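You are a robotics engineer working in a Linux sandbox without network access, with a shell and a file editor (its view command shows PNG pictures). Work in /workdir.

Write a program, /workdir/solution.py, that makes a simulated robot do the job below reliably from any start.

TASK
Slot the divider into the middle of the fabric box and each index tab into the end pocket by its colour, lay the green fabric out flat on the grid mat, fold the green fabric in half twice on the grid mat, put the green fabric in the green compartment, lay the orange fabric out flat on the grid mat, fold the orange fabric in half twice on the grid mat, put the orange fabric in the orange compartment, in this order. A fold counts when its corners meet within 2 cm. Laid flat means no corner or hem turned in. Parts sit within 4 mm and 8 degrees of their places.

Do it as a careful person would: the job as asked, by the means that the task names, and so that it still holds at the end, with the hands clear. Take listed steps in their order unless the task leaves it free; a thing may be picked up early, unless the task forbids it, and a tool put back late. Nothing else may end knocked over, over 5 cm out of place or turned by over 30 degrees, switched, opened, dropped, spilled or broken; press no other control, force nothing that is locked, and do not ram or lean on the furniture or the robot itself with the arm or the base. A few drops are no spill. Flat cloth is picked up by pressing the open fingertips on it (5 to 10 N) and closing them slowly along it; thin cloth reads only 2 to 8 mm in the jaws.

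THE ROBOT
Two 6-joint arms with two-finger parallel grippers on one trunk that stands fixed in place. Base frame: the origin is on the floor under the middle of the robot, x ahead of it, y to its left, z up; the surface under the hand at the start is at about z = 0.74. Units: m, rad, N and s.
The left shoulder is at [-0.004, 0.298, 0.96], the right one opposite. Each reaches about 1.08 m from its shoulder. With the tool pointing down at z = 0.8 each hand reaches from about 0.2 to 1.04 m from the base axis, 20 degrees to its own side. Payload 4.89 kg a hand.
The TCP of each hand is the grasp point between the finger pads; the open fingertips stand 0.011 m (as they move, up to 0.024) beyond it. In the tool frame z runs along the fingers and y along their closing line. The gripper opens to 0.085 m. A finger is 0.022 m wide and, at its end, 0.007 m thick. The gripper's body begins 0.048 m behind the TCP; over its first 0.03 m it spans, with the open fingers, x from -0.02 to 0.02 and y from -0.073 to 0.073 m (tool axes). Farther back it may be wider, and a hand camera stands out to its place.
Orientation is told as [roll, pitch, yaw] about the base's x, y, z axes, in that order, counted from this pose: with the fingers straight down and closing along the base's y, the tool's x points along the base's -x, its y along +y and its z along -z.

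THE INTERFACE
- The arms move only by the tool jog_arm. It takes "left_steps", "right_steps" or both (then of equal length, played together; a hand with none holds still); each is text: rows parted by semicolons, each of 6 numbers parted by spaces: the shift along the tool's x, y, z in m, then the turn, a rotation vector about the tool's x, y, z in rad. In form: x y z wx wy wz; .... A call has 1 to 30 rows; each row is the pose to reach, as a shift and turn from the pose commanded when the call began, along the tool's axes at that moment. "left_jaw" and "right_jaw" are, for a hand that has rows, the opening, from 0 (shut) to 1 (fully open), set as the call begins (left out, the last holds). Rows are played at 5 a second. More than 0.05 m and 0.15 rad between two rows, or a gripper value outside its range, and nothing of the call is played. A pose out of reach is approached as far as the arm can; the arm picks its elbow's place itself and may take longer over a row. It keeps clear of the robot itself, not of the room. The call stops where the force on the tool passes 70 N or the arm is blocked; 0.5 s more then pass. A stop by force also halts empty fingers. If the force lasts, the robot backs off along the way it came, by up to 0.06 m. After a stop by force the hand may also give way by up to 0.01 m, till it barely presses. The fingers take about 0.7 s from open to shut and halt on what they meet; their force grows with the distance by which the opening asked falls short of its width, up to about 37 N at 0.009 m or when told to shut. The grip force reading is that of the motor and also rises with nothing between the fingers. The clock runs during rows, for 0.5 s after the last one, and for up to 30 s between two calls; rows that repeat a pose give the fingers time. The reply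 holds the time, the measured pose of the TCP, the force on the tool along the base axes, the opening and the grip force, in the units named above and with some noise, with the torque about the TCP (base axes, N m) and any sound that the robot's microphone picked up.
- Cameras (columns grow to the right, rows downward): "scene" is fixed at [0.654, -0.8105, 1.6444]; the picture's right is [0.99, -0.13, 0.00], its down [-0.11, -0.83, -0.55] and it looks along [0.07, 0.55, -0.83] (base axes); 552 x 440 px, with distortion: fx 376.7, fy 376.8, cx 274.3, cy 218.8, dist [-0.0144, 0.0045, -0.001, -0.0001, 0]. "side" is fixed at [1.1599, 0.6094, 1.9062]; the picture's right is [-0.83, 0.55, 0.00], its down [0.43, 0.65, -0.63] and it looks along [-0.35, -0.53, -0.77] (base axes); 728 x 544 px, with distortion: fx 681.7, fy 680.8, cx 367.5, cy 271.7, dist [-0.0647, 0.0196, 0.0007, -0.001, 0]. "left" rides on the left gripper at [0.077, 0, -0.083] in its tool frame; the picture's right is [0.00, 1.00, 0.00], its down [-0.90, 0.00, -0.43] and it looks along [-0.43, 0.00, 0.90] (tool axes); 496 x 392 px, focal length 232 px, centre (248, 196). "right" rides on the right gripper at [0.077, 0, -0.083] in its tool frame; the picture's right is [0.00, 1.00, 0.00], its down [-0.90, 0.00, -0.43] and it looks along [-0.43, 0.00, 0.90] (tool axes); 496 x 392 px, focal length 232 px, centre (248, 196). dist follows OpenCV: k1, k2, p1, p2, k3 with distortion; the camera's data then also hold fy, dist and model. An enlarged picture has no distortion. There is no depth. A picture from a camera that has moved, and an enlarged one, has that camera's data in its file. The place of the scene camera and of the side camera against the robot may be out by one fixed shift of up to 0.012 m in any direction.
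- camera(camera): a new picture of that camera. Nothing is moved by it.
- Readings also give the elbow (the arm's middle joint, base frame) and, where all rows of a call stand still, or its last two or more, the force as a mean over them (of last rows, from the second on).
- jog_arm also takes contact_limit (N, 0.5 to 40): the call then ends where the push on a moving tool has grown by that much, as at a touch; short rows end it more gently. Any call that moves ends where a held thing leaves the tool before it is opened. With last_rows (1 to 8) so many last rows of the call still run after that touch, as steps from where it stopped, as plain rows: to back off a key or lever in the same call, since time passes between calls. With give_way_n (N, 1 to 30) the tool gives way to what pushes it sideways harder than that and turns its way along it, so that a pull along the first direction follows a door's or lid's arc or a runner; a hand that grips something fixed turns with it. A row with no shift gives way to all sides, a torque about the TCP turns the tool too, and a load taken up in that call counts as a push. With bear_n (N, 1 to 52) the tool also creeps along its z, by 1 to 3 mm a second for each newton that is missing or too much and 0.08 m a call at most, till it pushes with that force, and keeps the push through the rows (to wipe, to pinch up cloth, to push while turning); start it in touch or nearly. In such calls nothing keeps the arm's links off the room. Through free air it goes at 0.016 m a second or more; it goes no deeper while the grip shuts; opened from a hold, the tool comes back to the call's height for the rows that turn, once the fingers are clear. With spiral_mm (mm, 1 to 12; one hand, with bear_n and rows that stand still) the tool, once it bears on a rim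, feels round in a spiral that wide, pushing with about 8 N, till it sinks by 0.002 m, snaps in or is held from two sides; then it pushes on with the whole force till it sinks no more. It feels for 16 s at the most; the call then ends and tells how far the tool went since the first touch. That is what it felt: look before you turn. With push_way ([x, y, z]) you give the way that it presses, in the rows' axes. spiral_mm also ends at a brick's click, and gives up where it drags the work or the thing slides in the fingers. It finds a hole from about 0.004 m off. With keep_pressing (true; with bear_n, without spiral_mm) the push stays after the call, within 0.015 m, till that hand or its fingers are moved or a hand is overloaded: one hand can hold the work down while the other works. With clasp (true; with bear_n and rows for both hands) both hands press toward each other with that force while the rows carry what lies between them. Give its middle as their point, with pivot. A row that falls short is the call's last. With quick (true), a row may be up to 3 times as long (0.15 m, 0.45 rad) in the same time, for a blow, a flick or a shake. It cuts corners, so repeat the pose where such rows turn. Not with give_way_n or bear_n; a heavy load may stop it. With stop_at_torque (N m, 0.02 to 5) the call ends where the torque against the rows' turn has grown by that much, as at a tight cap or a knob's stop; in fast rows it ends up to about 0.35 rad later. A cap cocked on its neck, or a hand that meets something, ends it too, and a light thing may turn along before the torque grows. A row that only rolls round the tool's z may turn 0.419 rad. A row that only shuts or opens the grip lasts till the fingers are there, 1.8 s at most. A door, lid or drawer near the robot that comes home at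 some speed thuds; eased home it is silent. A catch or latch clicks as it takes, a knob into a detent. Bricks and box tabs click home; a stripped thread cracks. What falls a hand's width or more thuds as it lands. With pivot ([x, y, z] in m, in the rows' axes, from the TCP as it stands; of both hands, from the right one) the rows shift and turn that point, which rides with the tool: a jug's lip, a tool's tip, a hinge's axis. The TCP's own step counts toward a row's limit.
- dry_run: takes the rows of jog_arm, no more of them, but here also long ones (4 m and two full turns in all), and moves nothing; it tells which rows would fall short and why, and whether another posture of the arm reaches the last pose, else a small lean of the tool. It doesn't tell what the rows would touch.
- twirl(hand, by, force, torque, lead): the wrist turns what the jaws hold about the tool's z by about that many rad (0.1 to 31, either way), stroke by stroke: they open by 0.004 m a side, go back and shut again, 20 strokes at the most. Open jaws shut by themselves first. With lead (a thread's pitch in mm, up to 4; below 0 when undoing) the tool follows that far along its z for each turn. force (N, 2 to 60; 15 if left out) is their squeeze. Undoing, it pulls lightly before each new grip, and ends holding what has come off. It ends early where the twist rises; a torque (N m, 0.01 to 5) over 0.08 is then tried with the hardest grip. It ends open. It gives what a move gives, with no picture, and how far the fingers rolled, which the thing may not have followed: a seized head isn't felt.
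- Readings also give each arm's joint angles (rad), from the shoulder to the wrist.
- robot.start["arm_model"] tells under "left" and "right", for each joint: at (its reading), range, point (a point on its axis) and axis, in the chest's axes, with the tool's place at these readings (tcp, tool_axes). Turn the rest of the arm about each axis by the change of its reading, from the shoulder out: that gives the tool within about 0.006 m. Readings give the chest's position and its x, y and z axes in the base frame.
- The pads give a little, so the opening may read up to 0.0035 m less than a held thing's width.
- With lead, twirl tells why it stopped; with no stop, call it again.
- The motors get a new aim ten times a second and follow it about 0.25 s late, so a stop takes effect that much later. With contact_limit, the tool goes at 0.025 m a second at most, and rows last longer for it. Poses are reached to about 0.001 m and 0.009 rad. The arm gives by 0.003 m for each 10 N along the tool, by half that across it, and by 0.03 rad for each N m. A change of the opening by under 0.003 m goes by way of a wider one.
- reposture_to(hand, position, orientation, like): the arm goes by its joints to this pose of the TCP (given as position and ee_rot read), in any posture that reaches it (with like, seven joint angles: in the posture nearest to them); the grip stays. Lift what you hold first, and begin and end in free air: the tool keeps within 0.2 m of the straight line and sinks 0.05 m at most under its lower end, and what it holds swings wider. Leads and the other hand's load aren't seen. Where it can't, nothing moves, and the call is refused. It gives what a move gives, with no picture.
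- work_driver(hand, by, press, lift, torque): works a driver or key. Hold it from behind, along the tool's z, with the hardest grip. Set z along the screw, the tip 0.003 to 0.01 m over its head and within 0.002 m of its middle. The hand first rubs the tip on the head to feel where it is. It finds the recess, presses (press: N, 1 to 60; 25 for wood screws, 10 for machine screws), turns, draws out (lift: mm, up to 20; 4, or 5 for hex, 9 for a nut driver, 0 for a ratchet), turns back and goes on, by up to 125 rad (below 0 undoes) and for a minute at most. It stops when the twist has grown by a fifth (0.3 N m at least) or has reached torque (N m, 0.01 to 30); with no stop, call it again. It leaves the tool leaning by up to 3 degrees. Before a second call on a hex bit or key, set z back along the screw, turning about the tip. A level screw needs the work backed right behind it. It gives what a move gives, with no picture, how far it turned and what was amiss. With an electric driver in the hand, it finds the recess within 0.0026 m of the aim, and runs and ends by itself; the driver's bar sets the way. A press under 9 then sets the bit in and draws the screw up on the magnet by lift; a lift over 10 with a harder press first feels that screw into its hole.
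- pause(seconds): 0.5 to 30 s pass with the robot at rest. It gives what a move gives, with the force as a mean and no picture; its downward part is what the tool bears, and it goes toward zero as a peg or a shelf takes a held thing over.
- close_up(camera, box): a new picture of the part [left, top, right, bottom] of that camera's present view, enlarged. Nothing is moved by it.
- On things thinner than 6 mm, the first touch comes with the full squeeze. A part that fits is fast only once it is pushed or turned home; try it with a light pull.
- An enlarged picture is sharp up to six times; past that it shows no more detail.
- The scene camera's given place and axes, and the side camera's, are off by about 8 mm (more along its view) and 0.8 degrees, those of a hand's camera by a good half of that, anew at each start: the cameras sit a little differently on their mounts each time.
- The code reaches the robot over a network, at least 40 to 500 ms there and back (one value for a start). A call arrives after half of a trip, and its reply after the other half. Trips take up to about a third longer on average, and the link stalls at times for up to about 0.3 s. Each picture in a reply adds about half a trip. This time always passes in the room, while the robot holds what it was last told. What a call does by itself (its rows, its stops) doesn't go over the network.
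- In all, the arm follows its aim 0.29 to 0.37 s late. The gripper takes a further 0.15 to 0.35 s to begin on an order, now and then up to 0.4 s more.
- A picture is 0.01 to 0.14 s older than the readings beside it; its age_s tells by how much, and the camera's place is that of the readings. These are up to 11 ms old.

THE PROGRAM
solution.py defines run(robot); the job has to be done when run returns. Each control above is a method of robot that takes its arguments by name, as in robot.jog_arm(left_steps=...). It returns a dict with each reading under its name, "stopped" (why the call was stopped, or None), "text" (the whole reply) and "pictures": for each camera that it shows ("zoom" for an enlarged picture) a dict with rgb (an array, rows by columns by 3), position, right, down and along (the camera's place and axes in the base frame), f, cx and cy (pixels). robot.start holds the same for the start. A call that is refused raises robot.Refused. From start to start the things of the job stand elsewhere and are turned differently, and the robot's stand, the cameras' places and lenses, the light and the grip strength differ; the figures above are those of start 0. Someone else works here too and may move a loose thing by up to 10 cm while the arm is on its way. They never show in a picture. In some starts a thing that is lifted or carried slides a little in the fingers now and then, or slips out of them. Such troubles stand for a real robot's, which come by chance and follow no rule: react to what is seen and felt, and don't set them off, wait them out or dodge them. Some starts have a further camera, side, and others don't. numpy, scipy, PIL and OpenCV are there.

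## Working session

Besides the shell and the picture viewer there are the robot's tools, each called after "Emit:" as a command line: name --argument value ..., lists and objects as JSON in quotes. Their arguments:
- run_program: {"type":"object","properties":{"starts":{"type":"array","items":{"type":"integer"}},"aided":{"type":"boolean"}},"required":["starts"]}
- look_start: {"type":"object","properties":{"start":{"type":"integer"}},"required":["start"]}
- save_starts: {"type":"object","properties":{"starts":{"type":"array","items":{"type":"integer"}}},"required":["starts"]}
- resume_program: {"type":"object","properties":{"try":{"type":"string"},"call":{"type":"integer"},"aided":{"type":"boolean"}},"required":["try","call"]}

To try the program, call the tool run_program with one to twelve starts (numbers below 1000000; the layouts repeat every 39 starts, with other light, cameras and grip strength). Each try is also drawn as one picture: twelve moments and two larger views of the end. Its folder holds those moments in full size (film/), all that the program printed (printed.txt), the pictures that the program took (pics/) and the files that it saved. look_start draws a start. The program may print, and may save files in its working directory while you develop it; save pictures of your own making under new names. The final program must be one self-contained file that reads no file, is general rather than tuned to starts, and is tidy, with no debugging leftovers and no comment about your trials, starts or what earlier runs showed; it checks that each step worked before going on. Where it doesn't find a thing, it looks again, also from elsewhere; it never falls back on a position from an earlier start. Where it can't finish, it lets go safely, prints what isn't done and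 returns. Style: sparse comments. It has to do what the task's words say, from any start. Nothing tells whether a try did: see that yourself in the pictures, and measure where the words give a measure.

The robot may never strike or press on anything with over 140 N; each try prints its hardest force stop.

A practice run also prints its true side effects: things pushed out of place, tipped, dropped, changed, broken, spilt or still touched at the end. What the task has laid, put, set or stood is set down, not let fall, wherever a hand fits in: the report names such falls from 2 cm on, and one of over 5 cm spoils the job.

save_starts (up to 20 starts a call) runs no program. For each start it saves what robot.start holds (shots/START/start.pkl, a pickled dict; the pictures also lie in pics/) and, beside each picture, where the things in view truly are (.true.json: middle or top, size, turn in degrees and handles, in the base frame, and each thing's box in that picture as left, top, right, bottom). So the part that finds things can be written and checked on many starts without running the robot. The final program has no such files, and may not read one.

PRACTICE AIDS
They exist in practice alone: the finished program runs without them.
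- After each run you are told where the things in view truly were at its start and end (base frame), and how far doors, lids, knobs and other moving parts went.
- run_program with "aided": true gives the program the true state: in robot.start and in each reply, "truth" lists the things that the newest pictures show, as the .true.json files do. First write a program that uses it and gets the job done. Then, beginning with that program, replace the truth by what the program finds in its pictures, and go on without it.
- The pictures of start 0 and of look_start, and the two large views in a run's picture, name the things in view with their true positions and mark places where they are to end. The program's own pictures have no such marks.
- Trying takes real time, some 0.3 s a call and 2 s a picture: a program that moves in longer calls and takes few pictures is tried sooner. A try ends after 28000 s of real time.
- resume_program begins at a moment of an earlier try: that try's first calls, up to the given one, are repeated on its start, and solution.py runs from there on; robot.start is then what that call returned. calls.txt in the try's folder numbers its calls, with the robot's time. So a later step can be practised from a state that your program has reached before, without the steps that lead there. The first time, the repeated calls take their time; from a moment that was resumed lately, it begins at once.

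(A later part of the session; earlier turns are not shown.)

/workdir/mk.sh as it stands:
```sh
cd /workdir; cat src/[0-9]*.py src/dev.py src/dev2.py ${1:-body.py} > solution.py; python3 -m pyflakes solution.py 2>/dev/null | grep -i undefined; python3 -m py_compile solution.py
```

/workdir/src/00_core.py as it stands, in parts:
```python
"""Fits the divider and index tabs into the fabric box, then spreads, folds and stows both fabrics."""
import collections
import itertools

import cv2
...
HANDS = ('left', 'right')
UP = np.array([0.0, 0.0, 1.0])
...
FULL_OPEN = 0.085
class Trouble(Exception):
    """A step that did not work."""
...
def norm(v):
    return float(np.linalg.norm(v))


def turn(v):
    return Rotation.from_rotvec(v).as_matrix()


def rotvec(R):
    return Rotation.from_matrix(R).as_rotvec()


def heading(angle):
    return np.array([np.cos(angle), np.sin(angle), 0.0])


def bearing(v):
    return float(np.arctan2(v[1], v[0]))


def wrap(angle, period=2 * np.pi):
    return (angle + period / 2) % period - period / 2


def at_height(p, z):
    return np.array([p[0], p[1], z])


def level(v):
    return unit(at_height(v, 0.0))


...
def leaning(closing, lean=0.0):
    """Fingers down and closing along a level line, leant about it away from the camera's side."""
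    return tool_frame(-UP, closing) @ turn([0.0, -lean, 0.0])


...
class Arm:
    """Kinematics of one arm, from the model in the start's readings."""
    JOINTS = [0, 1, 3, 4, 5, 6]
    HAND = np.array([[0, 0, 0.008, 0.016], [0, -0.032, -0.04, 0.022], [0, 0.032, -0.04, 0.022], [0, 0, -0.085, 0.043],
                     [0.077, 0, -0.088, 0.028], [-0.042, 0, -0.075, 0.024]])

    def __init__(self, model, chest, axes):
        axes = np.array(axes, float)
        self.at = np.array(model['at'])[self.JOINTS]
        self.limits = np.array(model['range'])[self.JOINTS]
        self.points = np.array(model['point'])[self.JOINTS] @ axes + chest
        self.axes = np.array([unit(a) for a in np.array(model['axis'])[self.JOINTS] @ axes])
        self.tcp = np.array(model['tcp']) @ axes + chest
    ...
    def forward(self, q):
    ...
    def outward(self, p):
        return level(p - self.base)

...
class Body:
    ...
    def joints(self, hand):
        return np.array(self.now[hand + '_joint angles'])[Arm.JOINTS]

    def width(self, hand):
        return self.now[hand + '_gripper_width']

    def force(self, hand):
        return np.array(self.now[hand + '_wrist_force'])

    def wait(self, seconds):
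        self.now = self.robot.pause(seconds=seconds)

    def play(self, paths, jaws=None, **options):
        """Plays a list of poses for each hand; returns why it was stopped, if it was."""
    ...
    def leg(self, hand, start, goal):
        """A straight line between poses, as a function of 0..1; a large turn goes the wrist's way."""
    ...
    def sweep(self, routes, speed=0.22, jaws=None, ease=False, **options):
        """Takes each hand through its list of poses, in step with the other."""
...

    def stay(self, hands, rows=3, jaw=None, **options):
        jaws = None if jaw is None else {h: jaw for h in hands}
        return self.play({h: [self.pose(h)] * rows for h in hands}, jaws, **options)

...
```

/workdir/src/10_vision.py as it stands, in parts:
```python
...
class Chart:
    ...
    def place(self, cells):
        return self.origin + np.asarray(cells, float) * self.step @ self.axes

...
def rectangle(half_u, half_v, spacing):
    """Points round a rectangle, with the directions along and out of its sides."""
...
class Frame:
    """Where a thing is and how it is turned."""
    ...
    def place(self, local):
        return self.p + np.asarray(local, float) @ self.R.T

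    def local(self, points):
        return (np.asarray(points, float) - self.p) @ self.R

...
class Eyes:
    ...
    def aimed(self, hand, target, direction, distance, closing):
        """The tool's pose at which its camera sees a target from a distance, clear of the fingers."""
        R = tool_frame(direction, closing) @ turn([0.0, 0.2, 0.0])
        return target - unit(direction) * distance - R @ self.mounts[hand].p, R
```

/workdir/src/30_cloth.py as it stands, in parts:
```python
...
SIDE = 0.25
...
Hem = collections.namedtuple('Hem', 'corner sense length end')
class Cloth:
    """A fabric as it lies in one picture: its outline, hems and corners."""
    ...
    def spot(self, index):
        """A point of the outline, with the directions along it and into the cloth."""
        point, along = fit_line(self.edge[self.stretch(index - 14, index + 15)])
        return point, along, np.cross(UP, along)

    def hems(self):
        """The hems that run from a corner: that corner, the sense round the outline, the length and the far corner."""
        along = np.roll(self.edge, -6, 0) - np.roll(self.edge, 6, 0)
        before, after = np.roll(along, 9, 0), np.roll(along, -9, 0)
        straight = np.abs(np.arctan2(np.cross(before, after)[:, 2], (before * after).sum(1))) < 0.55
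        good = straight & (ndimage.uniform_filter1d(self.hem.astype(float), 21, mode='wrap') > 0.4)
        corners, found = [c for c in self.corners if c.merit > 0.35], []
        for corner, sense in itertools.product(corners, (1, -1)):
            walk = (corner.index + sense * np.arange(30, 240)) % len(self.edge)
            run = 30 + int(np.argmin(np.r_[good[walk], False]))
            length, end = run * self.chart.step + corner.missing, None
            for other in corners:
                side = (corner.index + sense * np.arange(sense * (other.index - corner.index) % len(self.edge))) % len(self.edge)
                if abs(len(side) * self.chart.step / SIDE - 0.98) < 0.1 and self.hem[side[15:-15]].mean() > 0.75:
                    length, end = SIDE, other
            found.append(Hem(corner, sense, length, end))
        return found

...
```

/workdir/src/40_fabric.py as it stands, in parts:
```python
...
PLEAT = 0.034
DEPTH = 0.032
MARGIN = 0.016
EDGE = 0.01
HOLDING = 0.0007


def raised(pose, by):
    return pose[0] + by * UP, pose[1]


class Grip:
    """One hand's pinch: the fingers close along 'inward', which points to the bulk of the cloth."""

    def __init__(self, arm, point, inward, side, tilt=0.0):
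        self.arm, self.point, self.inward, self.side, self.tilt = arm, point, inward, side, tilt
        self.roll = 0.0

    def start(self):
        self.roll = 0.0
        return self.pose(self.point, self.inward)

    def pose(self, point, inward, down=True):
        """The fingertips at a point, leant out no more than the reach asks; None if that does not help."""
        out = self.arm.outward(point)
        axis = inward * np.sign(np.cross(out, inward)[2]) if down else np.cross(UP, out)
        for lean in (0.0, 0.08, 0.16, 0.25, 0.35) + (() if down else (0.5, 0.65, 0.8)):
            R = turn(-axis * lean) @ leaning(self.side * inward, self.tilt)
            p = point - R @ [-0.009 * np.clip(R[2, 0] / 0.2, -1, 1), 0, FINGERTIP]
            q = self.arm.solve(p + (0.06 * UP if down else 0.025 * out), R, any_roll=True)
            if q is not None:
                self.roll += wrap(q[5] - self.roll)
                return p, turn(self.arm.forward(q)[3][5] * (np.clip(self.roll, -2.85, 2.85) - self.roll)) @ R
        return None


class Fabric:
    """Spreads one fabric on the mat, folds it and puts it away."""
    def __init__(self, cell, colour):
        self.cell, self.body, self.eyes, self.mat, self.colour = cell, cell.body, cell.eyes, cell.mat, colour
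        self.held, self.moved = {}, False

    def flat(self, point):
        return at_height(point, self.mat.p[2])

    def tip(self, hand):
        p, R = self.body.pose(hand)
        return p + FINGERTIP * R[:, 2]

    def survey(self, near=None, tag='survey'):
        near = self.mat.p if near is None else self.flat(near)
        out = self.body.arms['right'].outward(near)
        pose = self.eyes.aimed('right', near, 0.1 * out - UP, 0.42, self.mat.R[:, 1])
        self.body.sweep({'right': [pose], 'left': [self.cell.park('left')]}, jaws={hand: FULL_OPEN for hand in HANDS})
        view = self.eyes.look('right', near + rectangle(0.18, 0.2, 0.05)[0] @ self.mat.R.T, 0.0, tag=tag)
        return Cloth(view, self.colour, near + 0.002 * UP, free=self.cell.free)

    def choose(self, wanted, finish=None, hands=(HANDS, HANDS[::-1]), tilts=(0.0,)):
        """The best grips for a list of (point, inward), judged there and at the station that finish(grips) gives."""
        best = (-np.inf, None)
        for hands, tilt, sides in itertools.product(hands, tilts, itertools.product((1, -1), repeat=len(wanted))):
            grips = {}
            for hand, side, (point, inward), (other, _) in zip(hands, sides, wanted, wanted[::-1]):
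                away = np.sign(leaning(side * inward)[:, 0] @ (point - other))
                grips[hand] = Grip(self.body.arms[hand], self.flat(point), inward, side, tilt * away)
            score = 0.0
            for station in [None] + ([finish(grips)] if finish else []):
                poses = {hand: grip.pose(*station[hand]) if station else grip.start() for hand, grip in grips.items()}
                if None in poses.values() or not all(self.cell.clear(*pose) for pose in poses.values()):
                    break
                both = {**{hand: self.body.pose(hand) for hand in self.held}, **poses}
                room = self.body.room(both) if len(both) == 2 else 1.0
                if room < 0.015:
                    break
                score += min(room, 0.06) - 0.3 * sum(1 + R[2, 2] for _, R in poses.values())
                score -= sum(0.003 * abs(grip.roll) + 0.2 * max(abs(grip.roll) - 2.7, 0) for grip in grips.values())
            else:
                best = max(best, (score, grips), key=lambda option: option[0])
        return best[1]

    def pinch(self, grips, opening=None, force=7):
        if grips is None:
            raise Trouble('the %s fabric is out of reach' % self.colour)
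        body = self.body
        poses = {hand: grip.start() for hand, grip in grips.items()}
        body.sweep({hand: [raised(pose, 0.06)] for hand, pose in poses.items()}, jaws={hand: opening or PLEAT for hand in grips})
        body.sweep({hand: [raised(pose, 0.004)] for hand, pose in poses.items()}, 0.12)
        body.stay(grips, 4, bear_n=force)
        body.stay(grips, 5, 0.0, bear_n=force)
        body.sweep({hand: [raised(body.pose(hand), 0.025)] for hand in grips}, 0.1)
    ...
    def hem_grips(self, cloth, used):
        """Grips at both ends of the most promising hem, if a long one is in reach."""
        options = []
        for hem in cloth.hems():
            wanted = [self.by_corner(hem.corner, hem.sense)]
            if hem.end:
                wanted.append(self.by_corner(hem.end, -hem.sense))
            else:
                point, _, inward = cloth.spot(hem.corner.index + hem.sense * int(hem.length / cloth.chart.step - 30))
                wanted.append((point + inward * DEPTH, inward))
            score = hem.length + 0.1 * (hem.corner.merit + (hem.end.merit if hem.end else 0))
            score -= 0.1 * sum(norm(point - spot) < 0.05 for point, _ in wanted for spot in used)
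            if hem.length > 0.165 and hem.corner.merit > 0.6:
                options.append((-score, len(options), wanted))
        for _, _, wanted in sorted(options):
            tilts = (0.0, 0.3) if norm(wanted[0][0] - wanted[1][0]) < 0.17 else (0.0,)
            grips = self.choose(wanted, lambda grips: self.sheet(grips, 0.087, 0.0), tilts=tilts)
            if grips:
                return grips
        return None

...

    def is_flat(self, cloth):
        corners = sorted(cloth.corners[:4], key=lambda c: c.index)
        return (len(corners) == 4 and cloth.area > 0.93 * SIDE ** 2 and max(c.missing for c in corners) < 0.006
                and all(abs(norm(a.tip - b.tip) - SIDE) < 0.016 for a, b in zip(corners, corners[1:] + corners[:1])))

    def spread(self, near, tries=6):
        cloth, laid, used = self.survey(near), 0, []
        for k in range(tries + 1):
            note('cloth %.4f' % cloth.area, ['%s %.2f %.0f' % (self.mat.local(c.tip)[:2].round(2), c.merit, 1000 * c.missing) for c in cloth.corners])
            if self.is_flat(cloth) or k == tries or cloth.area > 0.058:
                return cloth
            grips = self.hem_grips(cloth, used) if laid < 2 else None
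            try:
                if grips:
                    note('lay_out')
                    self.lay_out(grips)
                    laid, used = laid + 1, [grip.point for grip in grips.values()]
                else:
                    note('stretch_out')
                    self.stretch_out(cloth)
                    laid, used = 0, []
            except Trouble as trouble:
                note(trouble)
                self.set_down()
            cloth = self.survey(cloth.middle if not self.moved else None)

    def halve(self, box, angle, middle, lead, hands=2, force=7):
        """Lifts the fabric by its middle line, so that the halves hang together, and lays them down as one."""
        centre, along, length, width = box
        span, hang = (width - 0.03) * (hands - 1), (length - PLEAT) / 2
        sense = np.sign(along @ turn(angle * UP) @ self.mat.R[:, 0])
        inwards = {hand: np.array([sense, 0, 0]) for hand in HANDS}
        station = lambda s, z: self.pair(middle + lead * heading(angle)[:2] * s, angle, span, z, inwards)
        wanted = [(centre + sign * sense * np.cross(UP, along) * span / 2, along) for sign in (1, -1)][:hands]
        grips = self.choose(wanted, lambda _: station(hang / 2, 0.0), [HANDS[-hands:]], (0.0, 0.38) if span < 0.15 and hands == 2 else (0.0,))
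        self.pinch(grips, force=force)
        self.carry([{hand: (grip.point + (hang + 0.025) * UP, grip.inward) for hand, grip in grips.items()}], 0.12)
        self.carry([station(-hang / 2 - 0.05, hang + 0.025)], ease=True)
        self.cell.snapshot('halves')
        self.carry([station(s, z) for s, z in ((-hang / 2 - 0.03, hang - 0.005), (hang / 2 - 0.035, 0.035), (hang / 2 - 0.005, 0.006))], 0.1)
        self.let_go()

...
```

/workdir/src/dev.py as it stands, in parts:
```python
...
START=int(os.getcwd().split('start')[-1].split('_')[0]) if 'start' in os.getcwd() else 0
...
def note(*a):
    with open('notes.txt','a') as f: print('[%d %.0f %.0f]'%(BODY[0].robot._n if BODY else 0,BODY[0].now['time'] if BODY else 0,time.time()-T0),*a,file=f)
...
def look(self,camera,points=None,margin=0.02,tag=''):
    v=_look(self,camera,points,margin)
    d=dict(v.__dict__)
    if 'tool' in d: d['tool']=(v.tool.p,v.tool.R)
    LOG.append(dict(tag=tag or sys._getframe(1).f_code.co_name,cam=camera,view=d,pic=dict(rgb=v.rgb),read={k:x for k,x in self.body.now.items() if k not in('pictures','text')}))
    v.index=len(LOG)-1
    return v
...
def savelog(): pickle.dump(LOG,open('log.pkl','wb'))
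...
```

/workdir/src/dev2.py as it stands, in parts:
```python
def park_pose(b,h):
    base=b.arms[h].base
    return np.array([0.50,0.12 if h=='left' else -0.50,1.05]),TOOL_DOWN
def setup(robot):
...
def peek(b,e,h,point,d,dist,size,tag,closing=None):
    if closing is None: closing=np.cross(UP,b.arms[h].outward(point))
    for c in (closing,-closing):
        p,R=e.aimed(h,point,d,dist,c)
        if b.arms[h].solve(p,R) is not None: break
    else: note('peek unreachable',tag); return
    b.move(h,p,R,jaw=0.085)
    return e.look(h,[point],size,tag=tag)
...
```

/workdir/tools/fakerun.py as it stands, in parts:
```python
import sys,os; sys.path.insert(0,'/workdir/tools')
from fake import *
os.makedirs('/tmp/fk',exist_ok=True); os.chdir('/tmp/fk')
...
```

```bash
cd /workdir; cp src/40_fabric.py old_fabric11.py; python3 - <<'E'
import re
p='src/00_core.py'; s=open(p).read()
s=s.replace("import collections\n","import collections\nimport copy\n")
s=s.replace("""    HAND = np.array([[0, 0, 0.008, 0.016], [0, -0.032, -0.04, 0.022], [0, 0.032, -0.04, 0.022], [0, 0, -0.085, 0.043],
                     [0.077, 0, -0.088, 0.028], [-0.042, 0, -0.075, 0.024]])""",
"""    HAND = np.array([[0, 0, 0.008, 0.016], [0, -0.028, -0.028, 0.018], [0, 0.028, -0.028, 0.018], [0, -0.048, -0.06, 0.023],
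                     [0, 0.048, -0.06, 0.023], [0, 0, -0.085, 0.043], [0.077, 0, -0.088, 0.028], [-0.042, 0, -0.075, 0.024]])""")
s=s.replace('''    def stay(self''','''    def travel(self, goals, jaws=None):
        """Takes the hands through free air, by the way that best keeps the arms apart."""
        here = {hand: self.pose(hand) for hand in HANDS}
        there = {**here, **goals}
        apart = lambda poses: {h: (p + 0.04 * UP - 0.09 * self.arms[h].outward(p), R) if h in goals else (p, R)
                               for h, (p, R) in poses.items()}
        enough, best = min(0.04, self.room(here) - 0.003, self.room(there) - 0.003), (-np.inf, None)
        for way in ([there], [apart(here), there], [apart(there), there], [apart(here), apart(there), there]):
            legs = [{hand: self.leg(hand, a[hand], b[hand]) for hand in HANDS} for a, b in zip([here] + way, way)]
            room = min(self.room({hand: leg[hand](s) for hand in HANDS}) for leg in legs for s in (0.2, 0.4, 0.6, 0.8))
            best = max(best, (room, way), key=lambda option: option[0])
            if room >= enough:
                break
        stopped = self.sweep({hand: [poses[hand] for poses in best[1]] for hand in goals}, jaws=jaws)
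        if stopped or not all(self.is_at(hand, *goal) for hand, goal in goals.items()):
            raise Trouble(stopped or 'an arm fell short')

    def is_at(self, hand, p, R):
        q, Q = self.pose(hand)
        return norm(q - p) < 0.012 and norm(rotvec(R.T @ Q)) < 0.06

    def stay(self''')
open(p,'w').write(s)

p='src/30_cloth.py'; s=open(p).read()
a=s.index("            for other in corners:\n                side ="); b=s.index("            found.append(Hem(")
s=s[:a]+'''            for other in corners:
                side = (corner.index + sense * np.arange(sense * (other.index - corner.index) % len(self.edge))) % len(self.edge)
                apart = norm(other.tip - corner.tip)
                if 0.85 * SIDE < apart < 1.08 * SIDE and len(side) * self.chart.step < 1.1 * apart and self.hem[side[15:-15]].mean() > 0.65:
                    length, end = apart, other
'''+s[b:]
open(p,'w').write(s)

p='src/40_fabric.py'; s=open(p).read()
a=s.index("    def survey("); b=s.index("    def is_flat(")
s=s[:a]+'''    def survey(self, near=None, tag='survey'):
        """The fabric from above; looks again, and elsewhere, till all of it is in the picture."""
        near = self.mat.p if near is None else self.flat(near)
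        for attempt in range(4):
            out = self.body.arms['right'].outward(near)
            pose = self.eyes.aimed('right', near, 0.1 * out - UP, 0.42, self.mat.R[:, 1])
            self.body.travel({'right': pose, 'left': self.cell.park('left')}, {hand: FULL_OPEN for hand in HANDS})
            view = self.eyes.look('right', near + rectangle(0.18, 0.2, 0.05)[0] @ self.mat.R.T, 0.0, tag=tag)
            try:
                cloth = Cloth(view, self.colour, near + 0.002 * UP, free=self.cell.free)
            except Trouble:
                near = self.flat(self.cell.find_heap(self.colour))
                continue
            if cloth.seen.mean() > 0.98 or attempt >= 2:
                return cloth
            near = self.flat(cloth.middle)
        raise Trouble('the %s fabric is not in view' % self.colour)

    def rate(self, grips, stations):
        """How well these grips can be taken and carried through the stations; None if they cannot."""
        body, score = self.body, 0.0
        trial = {hand: copy.copy(grip) for hand, grip in {**self.held, **grips}.items()}
        for station in [None] + stations:
            poses = {hand: grip.pose(*station[hand]) if station else grip.start() if hand in grips else body.pose(hand)
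                     for hand, grip in trial.items()}
            if None in poses.values() or not all(self.cell.clear(*pose) for pose in poses.values()):
                return None
            room = body.room(poses) if len(poses) == 2 else 1.0
            if room < 0.012:
                return None
            score += min(room, 0.06) - 0.3 * sum(1 + R[2, 2] for _, R in poses.values())
            score -= sum(0.003 * abs(grip.roll) + 0.2 * max(abs(grip.roll) - 2.7, 0) for grip in trial.values())
        return score

    def choose(self, wanted, plan, hands=None, tilts=(0.0,)):
        """The best grips for a list of (point, inward), judged there and at the stations that plan(grips) gives."""
        if hands is None:
            hands = HANDS if (wanted[0][0] - wanted[1][0]) @ self.mat.R @ [-0.5, 1, 0] > 0 else HANDS[::-1]
        options = []
        for tilt, sides in itertools.product(tilts, itertools.product((1, -1), repeat=len(wanted))):
            grips = {}
            for hand, side, (point, inward), (other, _) in zip(hands, sides, wanted, wanted[::-1]):
                away = np.sign(leaning(side * inward)[:, 0] @ (point - other))
                grips[hand] = Grip(self.body.arms[hand], self.flat(point), inward, side, tilt * away)
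            score = self.rate(grips, plan({**self.held, **grips}))
            if score is not None:
                options.append((score, grips))
        return max(options, key=lambda option: option[0])[1] if options else None

    def pinch(self, grips, opening=PLEAT):
        if grips is None:
            raise Trouble('the %s fabric is out of reach' % self.colour)
        body = self.body
        poses = {hand: grip.start() for hand, grip in grips.items()}
        body.travel({hand: raised(pose, 0.06) for hand, pose in poses.items()}, {hand: opening for hand in grips})
        body.sweep({hand: [raised(pose, 0.004)] for hand, pose in poses.items()}, 0.12)
        body.stay(grips, 4, bear_n=7)
        body.stay(grips, 5, 0.0, bear_n=7)
        body.sweep({hand: [raised(body.pose(hand), 0.025)] for hand in grips}, 0.1)
        self.held.update(grips)
        note('pinched', [(h, body.width(h), body.now[h + '_gripper_force']) for h in grips])
        self.check_hold()

    def check_hold(self):
        if any(self.body.width(hand) < HOLDING for hand in self.held):
            raise Trouble('the %s fabric is not in the fingers' % self.colour)

    def carry(self, stations, speed=0.2, free=None, **options):
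        """Takes the held points through stations, each a dict of hand: (point, inward); a free hand goes to its pose."""
        routes = {hand: [grip.pose(*s[hand]) for s in stations] for hand, grip in self.held.items()}
        if any(pose is None for route in routes.values() for pose in route):
            raise Trouble('the way with the %s fabric is out of reach' % self.colour)
        stopped = self.body.sweep({**routes, **{hand: [pose] for hand, pose in (free or {}).items()}}, speed, **options)
        for hand, grip in self.held.items():
            grip.point, grip.inward = stations[-1][hand]
        self.check_hold()
        if stopped:
            raise Trouble(stopped)

    def shake(self, way, times=3):
        paths = {}
        for hand in self.held:
            p, R = self.body.pose(hand)
            paths[hand] = [(p + s * np.asarray(way), R) for s in [0.5, 0.5, -0.5, -0.5] * times + [0, 0]]
        self.body.play(paths, quick=True)
        self.check_hold()

    def smooth_out(self, force=3):
        """Undoes the pleats: opens the fingers while they press, and draws the slack outward."""
        body, opening = self.body, PLEAT + 0.006
        body.stay(self.held, 3, bear_n=force)
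        body.stay(self.held, 5, opening, bear_n=force)
        paths = {}
        for hand, grip in self.held.items():
            p, R = body.pose(hand)
            paths[hand] = [(p - grip.side * level(R[:, 1]) * s * (opening / 2 + 0.003), R) for s in np.linspace(0.25, 1, 4)]
        body.play(paths, bear_n=force)
        self.let_go(opening, 0)

    def let_go(self, opening=0.03, rows=3):
        if rows:
            self.body.stay(self.held, rows, opening)
        self.body.sweep({hand: [raised(self.body.pose(hand), 0.06)] for hand in self.held}, 0.15, {hand: opening for hand in self.held})
        self.left_at, self.held = [grip.point for grip in self.held.values()], {}

    def set_down(self):
        """Lays whatever is still held on the mat and opens the fingers."""
        body = self.body
        empty = [hand for hand in self.held if body.width(hand) < HOLDING]
        self.held = {hand: grip for hand, grip in self.held.items() if hand not in empty}
        if empty:
            body.sweep({hand: [raised(body.pose(hand), 0.05)] for hand in empty}, jaws={hand: PLEAT for hand in empty})
        if not self.held:
            return
        if len(self.held) == 1:
            body.travel({hand: self.cell.park(hand) for hand in HANDS if hand not in self.held})
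        middle = np.mean([self.tip(hand) for hand in self.held], axis=0)
        goal = self.mat.place([-0.05, 0.03, 0.012])
        shifts = [at_height(goal - middle, 0.0), goal - middle]
        body.sweep({hand: [(body.pose(hand)[0] + shift, body.pose(hand)[1]) for shift in shifts] for hand in self.held}, 0.15)
        self.let_go()

    def pair(self, middle, angle, span, height, inwards):
        """A station with the left hand and the right a span apart, on a line turned from the mat's width."""
        frame = Frame.flat(self.mat.place([*middle, height]), bearing(self.mat.R[:, 0]) + angle)
        return {hand: (frame.place([0, sign * span / 2, 0]), frame.R @ inwards[hand]) for hand, sign in zip(HANDS, (1, -1))}

    def course(self, end, angle, lead, span, inwards, hang=0.215):
        """The stations that lay a hanging sheet down, with its lower edge trailing and the hands about 'end' at last."""
        steps = ((-hang - 0.055, hang + 0.04), (-hang - 0.03, hang - 0.005), (-0.035, 0.04), (0.012, 0.012), (0.0, 0.004))
        return [self.pair(end + lead * s * heading(angle)[:2], angle, span, z, inwards) for s, z in steps]

    def tauten(self, most):
        """Draws the right hand away from the left till the cloth pulls; gives the span that is just taut."""
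        p, R = self.body.pose('right')
        away = level(self.tip('right') - self.tip('left'))
        self.body.play({'right': [(p + away * s, R) for s in np.arange(0.004, most, 0.004)]}, contact_limit=2.0)
        self.check_hold()
        pull = (self.body.force('left') - self.body.force('right')) @ away / 2
        span = norm(self.tip('right') - self.tip('left'))
        note('taut %.3f %.3f %.1f' % (span, norm(self.body.pose('right')[0] - p), pull))
        return span - 0.003 - 0.0006 * np.clip(pull, 0, 12)

    def lay(self, course, slack, shake=None):
        """Hangs the fabric from both hands, taut, and lays it down along course(span)."""
        first, second = course(gap(self.held) - 0.012)[0], course(gap(self.held) - 0.012)[-1]
        over = {hand: (at_height((first[hand][0] + second[hand][0]) / 2, self.mat.p[2] + 0.3), first[hand][1]) for hand in HANDS}
        self.carry([over], ease=True)
        stations = course(self.tauten(slack))
        if shake is not None:
            self.cell.snapshot('taut')
            self.shake(shake)
        self.carry(stations[:1], ease=True)
        self.cell.snapshot('sheet')
        self.carry(stations[1:], 0.12)

    @staticmethod
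    def by_corner(corner, sense):
        """Where to pinch next to a corner so that the pleat lies along one of its hems."""
        along, inward = corner.side(sense), corner.side(-sense)
        return corner.tip + along * (MARGIN + 1.4 * corner.missing) + inward * DEPTH, inward

    def hem_plan(self, cloth):
        """Grips at both ends of the most promising hem, and the course to lay it on; None if no long hem is in reach."""
        options = []
        for hem in cloth.hems():
            wanted = [self.by_corner(hem.corner, hem.sense)]
            if hem.end:
                wanted.append(self.by_corner(hem.end, -hem.sense))
            else:
                point, _, inward = cloth.spot(hem.corner.index + hem.sense * int(hem.length / cloth.chart.step - 28))
                wanted.append((point + inward * DEPTH, inward))
            score = min(hem.length, 0.24) + 0.05 * (hem.corner.merit + (hem.end.merit if hem.end else 0.2))
            score -= 0.03 * sum(norm(self.flat(point - spot) - self.flat(0 * UP)) < 0.06 for point, _ in wanted for spot in self.left_at)
            if hem.length > 0.15 and hem.corner.merit > 0.55:
                options.append((-score, len(options), wanted))
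        for (_, _, wanted), (centre, angle) in itertools.product(sorted(options)[:4], LAYS):
            def course(grips, span):
                across = grips['left'].point - grips['right'].point
                lead = -np.sign(sum(np.cross(grip.inward, across)[2] for grip in grips.values()))
                end = centre + lead * (SIDE / 2 - DEPTH) * heading(angle)[:2]
                return self.course(end, angle, lead, span, {hand: np.array([-lead, 0, 0]) for hand in HANDS})
            tilts = (0.0, 0.2, 0.38) if norm(wanted[0][0] - wanted[1][0]) < 0.17 else (0.0,)
            grips = self.choose(wanted, lambda grips: course(grips, gap(grips))[::3], tilts=tilts)
            if grips:
                taken = {hand: copy.copy(grip) for hand, grip in grips.items()}
                note('hem', [self.mat.local(g.point)[:2].round(2).tolist() for g in grips.values()], angle, [g.tilt for g in grips.values()])
                return grips, lambda span: course(taken, span)
        return None

    def lay_out(self, grips, course):
        self.pinch(grips)
        self.lay(course, 0.06)
        self.smooth_out()

    def corner_spots(self, cloth):
        """Places to hang the fabric from, best first, each with the direction in which the cloth lies from there."""
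        far = lambda point: min([norm(point - spot) for spot in self.left_at] + [0.25]) if self.left_at else 0.25
        options = []
        for hem in cloth.hems():
            point, inward = self.by_corner(hem.corner, hem.sense)
            if VARIANT == 2:
                point, inward = hem.corner.tip + 0.036 * hem.corner.inward, hem.corner.inward
            options.append((hem.corner.merit + 3 * min(hem.length, 0.1) + 5 * far(point), point, inward, hem.corner.inward))
        before, after = (np.roll(cloth.edge, k, 0) - cloth.edge for k in (30, -30))
        depth = np.cross(after, before)[:, 2] / np.linalg.norm(after - before, axis=1)
        for i in np.flatnonzero((depth == ndimage.maximum_filter1d(depth, 61, mode='wrap')) & cloth.seen & (depth > 0.005)):
            way = level(before[i] + after[i])
            options.append((15 * depth[i] + 5 * far(cloth.edge[i]), cloth.edge[i] + 0.028 * way, way, way))
        options = [(score + self.cell.chance.uniform(0, 0.15), *rest) for score, *rest in options]
        return [rest for _, *rest in sorted(options, key=lambda option: -option[0])]

    def tail_plan(self, view):
        """A grip on the trailing hem, well away from its corner, and the course to lay the fabric on from there."""
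        cloth = Cloth(view, self.colour, self.mat.place([LANE, 0.0, 0.002]), free=self.cell.free)
        held = self.held['right'].point
        length = np.linalg.norm(cloth.edge - held, axis=1).max()
        hems = [hem for hem in cloth.hems() if norm(hem.corner.tip - held) > max(length - 0.03, 0.26)]
        note('tail %.3f' % length, [(round(h.corner.merit, 2), round(h.length, 3)) for h in hems])
        for hem in sorted((hem for hem in hems if hem.length > 0.095), key=lambda hem: -hem.length):
            for run, sense, angle in itertools.product((np.clip(hem.length - 0.03, 0.075, 0.16), 0.075), (1,), (0.3, 0.6)):
                point, along, inward = cloth.spot(hem.corner.index + hem.sense * int(run / cloth.chart.step))
                def course(grips, span):
                    back = turn((np.pi / 2 - bearing(grips['left'].point - grips['right'].point)) * UP)
                    return self.course(np.array([0.04, -0.015]), angle, 1, span, {h: back @ g.inward for h, g in grips.items()}, 0.19)
                grips = self.choose([(point + EDGE * inward, along)], lambda grips: course(grips, 0.29)[::3], ['left'])
                if grips:
                    taken = {hand: copy.copy(grip) for hand, grip in {**self.held, **grips}.items()}
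                    note('run %.3f' % run, angle)
                    return length, (grips, lambda span: course(taken, span))
        return length, None

    def stretch_out(self, cloth):
        """Hangs the fabric from a corner, takes the trailing hem in the other hand, and lays it down taut between them."""
        out, across = self.body.arms['left'].outward(self.mat.p), self.mat.R[:, 1]
        station = lambda v, z, swing: {'right': (self.mat.place([LANE, v, z]), turn(swing * UP) @ across)}
        for point, inward, bulk in self.corner_spots(cloth):
            swing = wrap(bearing(inward) - bearing(bulk)) * (VARIANT == 0)
            grips = self.choose([(point, inward)], lambda _: [station(-0.22, 0.0, swing)], ['right'])
            if grips:
                break
        self.pinch(grips)
        grip = self.held['right']
        note('corner', self.mat.local(grip.point))
        self.carry([{'right': (grip.point + 0.25 * UP, grip.inward)}, station(0.0, 0.41, swing)], ease=True, free=self.cell.watcher())
        self.cell.watch('hang')
        for way in SHAKES:
            self.shake(self.mat.R @ way)
            self.body.wait(0.5)
            self.cell.watch('hang')
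        near = self.mat.place([LANE, 0.03, 0.0])
        onlooker = self.eyes.aimed('left', near, 0.45 * out - UP, 0.35, np.cross(UP, out))
        way = -np.sign(grip.roll * grip.arm.forward(self.body.joints('right'))[3][5][2])
        for extra in (0.0, way * np.pi / 2, way * np.pi):
            self.carry([station(0.15, 0.36, swing + extra)], ease=True, free={'left': self.cell.park('left')})
            self.carry([station(0.135, 0.32, swing + extra), station(-0.22, 0.03, swing + extra)], 0.15)
            self.body.travel({'left': onlooker}, {'left': FULL_OPEN})
            length, plan = self.tail_plan(self.eyes.look('left', [near], 0.17, tag='tail'))
            if plan or length < 0.26:
                break
        if not plan:
            self.carry([station(-0.22, 0.004, 0.0)], 0.12, free={'left': self.cell.park('left')})
            return self.smooth_out()
        self.pinch(plan[0])
        self.lay(plan[1], 0.12, SHAKES[0] if len(SHAKES) else None)
        self.let_go()

'''+s[b:]
a=s.index("    def spread("); b=s.index("    def halve(")
s=s[:a]+'''    def spread(self, near, tries=6):
        cloth, idle = self.survey(near), 0
        for k in range(tries + 1):
            note('cloth %.4f' % cloth.area, ['%s %.2f %.0f' % (self.mat.local(c.tip)[:2].round(2), c.merit, 1000 * c.missing) for c in cloth.corners])
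            if self.is_flat(cloth) or k == tries or self.body.now['time'] > TIME_LIMIT:
                return cloth
            plan = self.hem_plan(cloth) if idle < 2 else None
            try:
                if plan:
                    note('lay_out')
                    self.lay_out(*plan)
                else:
                    note('stretch_out')
                    self.stretch_out(cloth)
            except Trouble as trouble:
                note(trouble)
                self.set_down()
            before, cloth = cloth, self.survey(self.mat.place([0.0, 0.0 if len(self.left_at) == 2 else -0.04, 0.0]))
            idle = idle + (cloth.area < min(before.area + 0.004, 0.05)) if plan else 0

'''+s[b:]
s=s.replace("self.held, self.moved = {}, False","self.held, self.left_at = {}, []")
s=s.replace("HOLDING = 0.0007\n","HOLDING = 0.0007\nLANE = -0.045\nLAYS = [(np.array([-0.015, 0.025]), 0.0), (np.array([-0.03, 0.025]), 0.15), (np.array([-0.04, 0.0]), 0.5)]\n")
s=s.replace('''class Grip:''','''def gap(grips):
    return norm(at_height(grips['left'].point - grips['right'].point, 0.0))


class Grip:''')
s=s.replace("def pose(self, point, inward, down=True):","def pose(self, point, inward):")
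s=s.replace("        out = self.arm.outward(point)\n        axis","        out, down = self.arm.outward(point), point[2] < self.table + 0.03\n        axis")
s=s.replace("        self.roll = 0.0\n\n    def start","        self.table, self.roll = point[2], 0.0\n\n    def start")
s=s.replace("norm(self.flat(point - spot) - self.flat(0 * UP))","norm(point - spot)")
open(p,'w').write(s)
E
cat > body.py <<'E'
VARIANT=(START//3)%3; TIME_LIMIT=215
SHAKES=[[np.array([0,0,.14]),np.array([0,.12,0])],[np.array([0,.12,0]),np.array([0,0,.14])]][START%2]
class Cell:
    def __init__(s,robot):
        s.body,s.eyes,s.mat=setup(robot); s.chance=np.random.default_rng(START)
    def park(s,h): return park_pose(s.body,h)
    def free(s,p): return s.mat.local(p)[...,1]<0.19
    def find_heap(s,c): return s.mat.place([-.03,-.1,0])
    def clear(s,p,R):
        c=s.mat.local(p+Arm.HAND[:,:3]@R.T); r=Arm.HAND[:,3]
        return not ((c[:,1]+r>0.19)&(c[:,2]-r<0.06)).any()
    def snapshot(s,tag):
        c=s.eyes.fixed[-1]; s.eyes.look(c,[s.body.pose(h)[0]+dz*UP for h in HANDS for dz in (0,-0.25) if s.body.width(h)<0.02],0.08,tag=tag)
    def watcher(s):
        out=s.body.arms['left'].outward(s.mat.p)
        return {'left':s.eyes.aimed('left',s.mat.place([LANE,0,.22]),out-0.55*UP,0.40,np.cross(UP,out))}
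    def watch(s,tag): s.eyes.look('left',[s.mat.place([LANE,0,z]) for z in (.13,.37)],0.07,tag=tag)
def closeups(f,pts,tag):
    b,e=f.body,f.eyes
    for p in pts: peek(b,e,'right',p,-UP+0.5*b.arms['right'].outward(p),0.2,0.045,tag)
def chain(robot):
    cell=Cell(robot); mat=cell.mat; U,V=mat.R[:,0],mat.R[:,1]
    col=['green','orange','orange'][START%3]; k=START//3
    f=Fabric(cell,col)
    cloth=f.spread(np.array([.62,-.47,.74] if col=='green' else [.79,-.56,.74]),tries=7)
def run(robot):
    try: chain(robot)
    except Exception: note(traceback.format_exc())
    savelog()
E
sh mk.sh; python3 tools/fakerun.py 0 1 4 8
```

```text
[25 37 2] mat [ 0.725  -0.226   0.7399] -9.008364671502461 {'left': array([-0.    , -0.    , -0.0002, -0.0002,  0.    ,  0.0001]), 'right': array([ 0.0001,  0.0001, -0.0001,  0.0001, -0.0002,  0.0002]
[27 40 3] cloth 0.0100 ['[ 0.01 -0.24] 0.96 0', '[-0.05 -0.33] 0.95 1', '[-0.13 -0.28] 0.95 0', '[-0.07 -0.19] 0.94 0']
[27 40 3] stretch_out
[32 48 3] corner [-0.0965 -0.2574  0.    ]
[44 74 5] tail 0.379 [(np.float64(0.96), 0.248), (np.float64(0.96), np.float64(0.241))]
[44 74 5] run 0.160 0.3
[51 91 5] taut 0.369 0.116 -0.5
[60 107 7] cloth 0.0514 ['[-0.18 -0.02] 0.94 1', '[-0.    0.16] 0.94 1', '[ 0.18 -0.02] 0.92 2']
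[60 107 7] hem [[-0.14, -0.03], [0.01, 0.12]] 0.0 [np.float64(0.0), np.float64(0.0)]
[60 107 7] lay_out
[67 124 8] taut 0.253 0.056 -0.7
[76 140 9] cloth 0.0620 ['[-0.12 -0.12] 0.96 0', '[0.12 0.12] 0.94 1', '[-0.12  0.12] 0.94 1', '[ 0.12 -0.12] 0.94 0']

[25 37 2] mat [ 0.725  -0.226   0.7399] -8.98094664196891 {'left': array([-0.0002, -0.0001, -0.0001, -0.0002,  0.0004, -0.    ]), 'right': array([ 0.0001,  0.    , -0.0001,  0.    , -0.    , -0.0004])
[27 40 3] cloth 0.0098 ['[ 0.04 -0.3 ] 0.92 0', '[ 0.07 -0.39] 0.91 0', '[ 0.13 -0.27] 0.90 0', '[ 0.16 -0.37] 0.89 0']
[27 40 3] stretch_out
[32 49 3] corner [ 0.0948 -0.3648  0.    ]
[44 75 5] tail 0.379 [(np.float64(0.96), 0.247), (np.float64(0.96), np.float64(0.24))]
[44 75 5] run 0.160 0.3
[51 92 5] taut 0.366 0.116 0.2
[60 108 7] cloth 0.0508 ['[-0.18 -0.02] 0.96 0', '[0.   0.16] 0.95 0', '[ 0.17 -0.02] 0.95 0']
[60 108 7] hem [[-0.14, -0.03], [0.01, 0.12]] 0.0 [np.float64(0.0), np.float64(0.0)]
[60 108 7] lay_out
[67 125 8] taut 0.254 0.056 0.2
[76 141 9] cloth 0.0620 ['[-0.12 -0.12] 0.95 0', '[ 0.12 -0.12] 0.95 0', '[-0.12  0.12] 0.94 1', '[0.12 0.12] 0.90 0']

[25 37 2] mat [ 0.725  -0.226   0.7399] -8.989452914276695 {'left': array([-0.0001, -0.0001, -0.0001, -0.0002,  0.0002,  0.    ]), 'right': array([ 0.    ,  0.    , -0.0001, -0.    , -0.    , -0.0002]
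[27 40 3] cloth 0.0097 ['[ 0.07 -0.39] 0.91 0', '[ 0.04 -0.3 ] 0.89 0', '[ 0.13 -0.27] 0.89 0', '[ 0.16 -0.37] 0.88 0']
[27 40 3] stretch_out
[32 49 3] corner [ 0.0759 -0.3032  0.    ]
[45 78 5] tail 0.378 [(np.float64(0.95), 0.248), (np.float64(0.95), np.float64(0.242))]
[45 78 5] run 0.160 0.3
[52 95 6] taut 0.382 0.116 -0.2
[61 110 8] cloth 0.0508 ['[-0.18 -0.02] 0.96 1', '[ 0.17 -0.02] 0.94 0', '[0.   0.16] 0.94 1']
[61 110 8] hem [[-0.14, -0.03], [0.01, 0.12]] 0.0 [np.float64(0.0), np.float64(0.0)]
[61 110 8] lay_out
[68 128 9] taut 0.252 0.056 -0.1
[77 144 10] cloth 0.0619 ['[0.12 0.12] 0.95 0', '[-0.12  0.12] 0.94 1', '[ 0.12 -0.12] 0.94 1', '[-0.12 -0.12] 0.94 1']

[25 37 2] mat [ 0.725  -0.226   0.7399] -9.006469234686618 {'left': array([-0.    , -0.0001, -0.0001, -0.0003, -0.0001,  0.0001]), 'right': array([-0.    ,  0.    , -0.0001, -0.    ,  0.    ,  0.0001]
[27 40 3] cloth 0.0097 ['[ 0.04 -0.3 ] 0.93 0', '[ 0.07 -0.39] 0.93 0', '[ 0.13 -0.27] 0.90 0', '[ 0.16 -0.37] 0.90 0']
[27 40 3] stretch_out
[32 49 4] corner [ 0.093  -0.3658  0.    ]
[44 75 5] tail 0.378 [(np.float64(0.94), 0.248), (np.float64(0.94), np.float64(0.241))]
[44 75 5] run 0.160 0.3
[51 92 6] taut 0.371 0.116 0.0
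[60 108 8] cloth 0.0508 ['[-0.18 -0.02] 0.96 0', '[0.   0.16] 0.95 0', '[ 0.17 -0.02] 0.94 0']
[60 108 8] hem [[-0.14, -0.03], [0.01, 0.12]] 0.0 [np.float64(0.0), np.float64(0.0)]
[60 108 8] lay_out
[67 125 9] taut 0.254 0.056 0.3
[76 141 10] cloth 0.0620 ['[-0.12 -0.12] 0.95 0', '[0.12 0.12] 0.95 0', '[ 0.12 -0.12] 0.95 0', '[-0.12  0.12] 0.94 0']
```

```bash
cd /workdir; sed -i 's/self.lay(plan\[1\], 0.12, SHAKES\[0\] if len(SHAKES) else None)/self.lay(plan[1], 0.12, SHAKE2)/' src/40_fabric.py; sed -i '2a SHAKE2=[np.array([0,0,.12]),np.array([.11,0,0])][START%2]' body.py; sh mk.sh; python3 tools/fakerun.py 5 | tail -3
```

```text
[67 125 8] taut 0.258 0.056 -0.2
[76 141 10] cloth 0.0619 ['[0.12 0.12] 0.95 0', '[-0.12  0.12] 0.94 1', '[-0.12 -0.12] 0.94 1', '[ 0.12 -0.12] 0.94 0']
```

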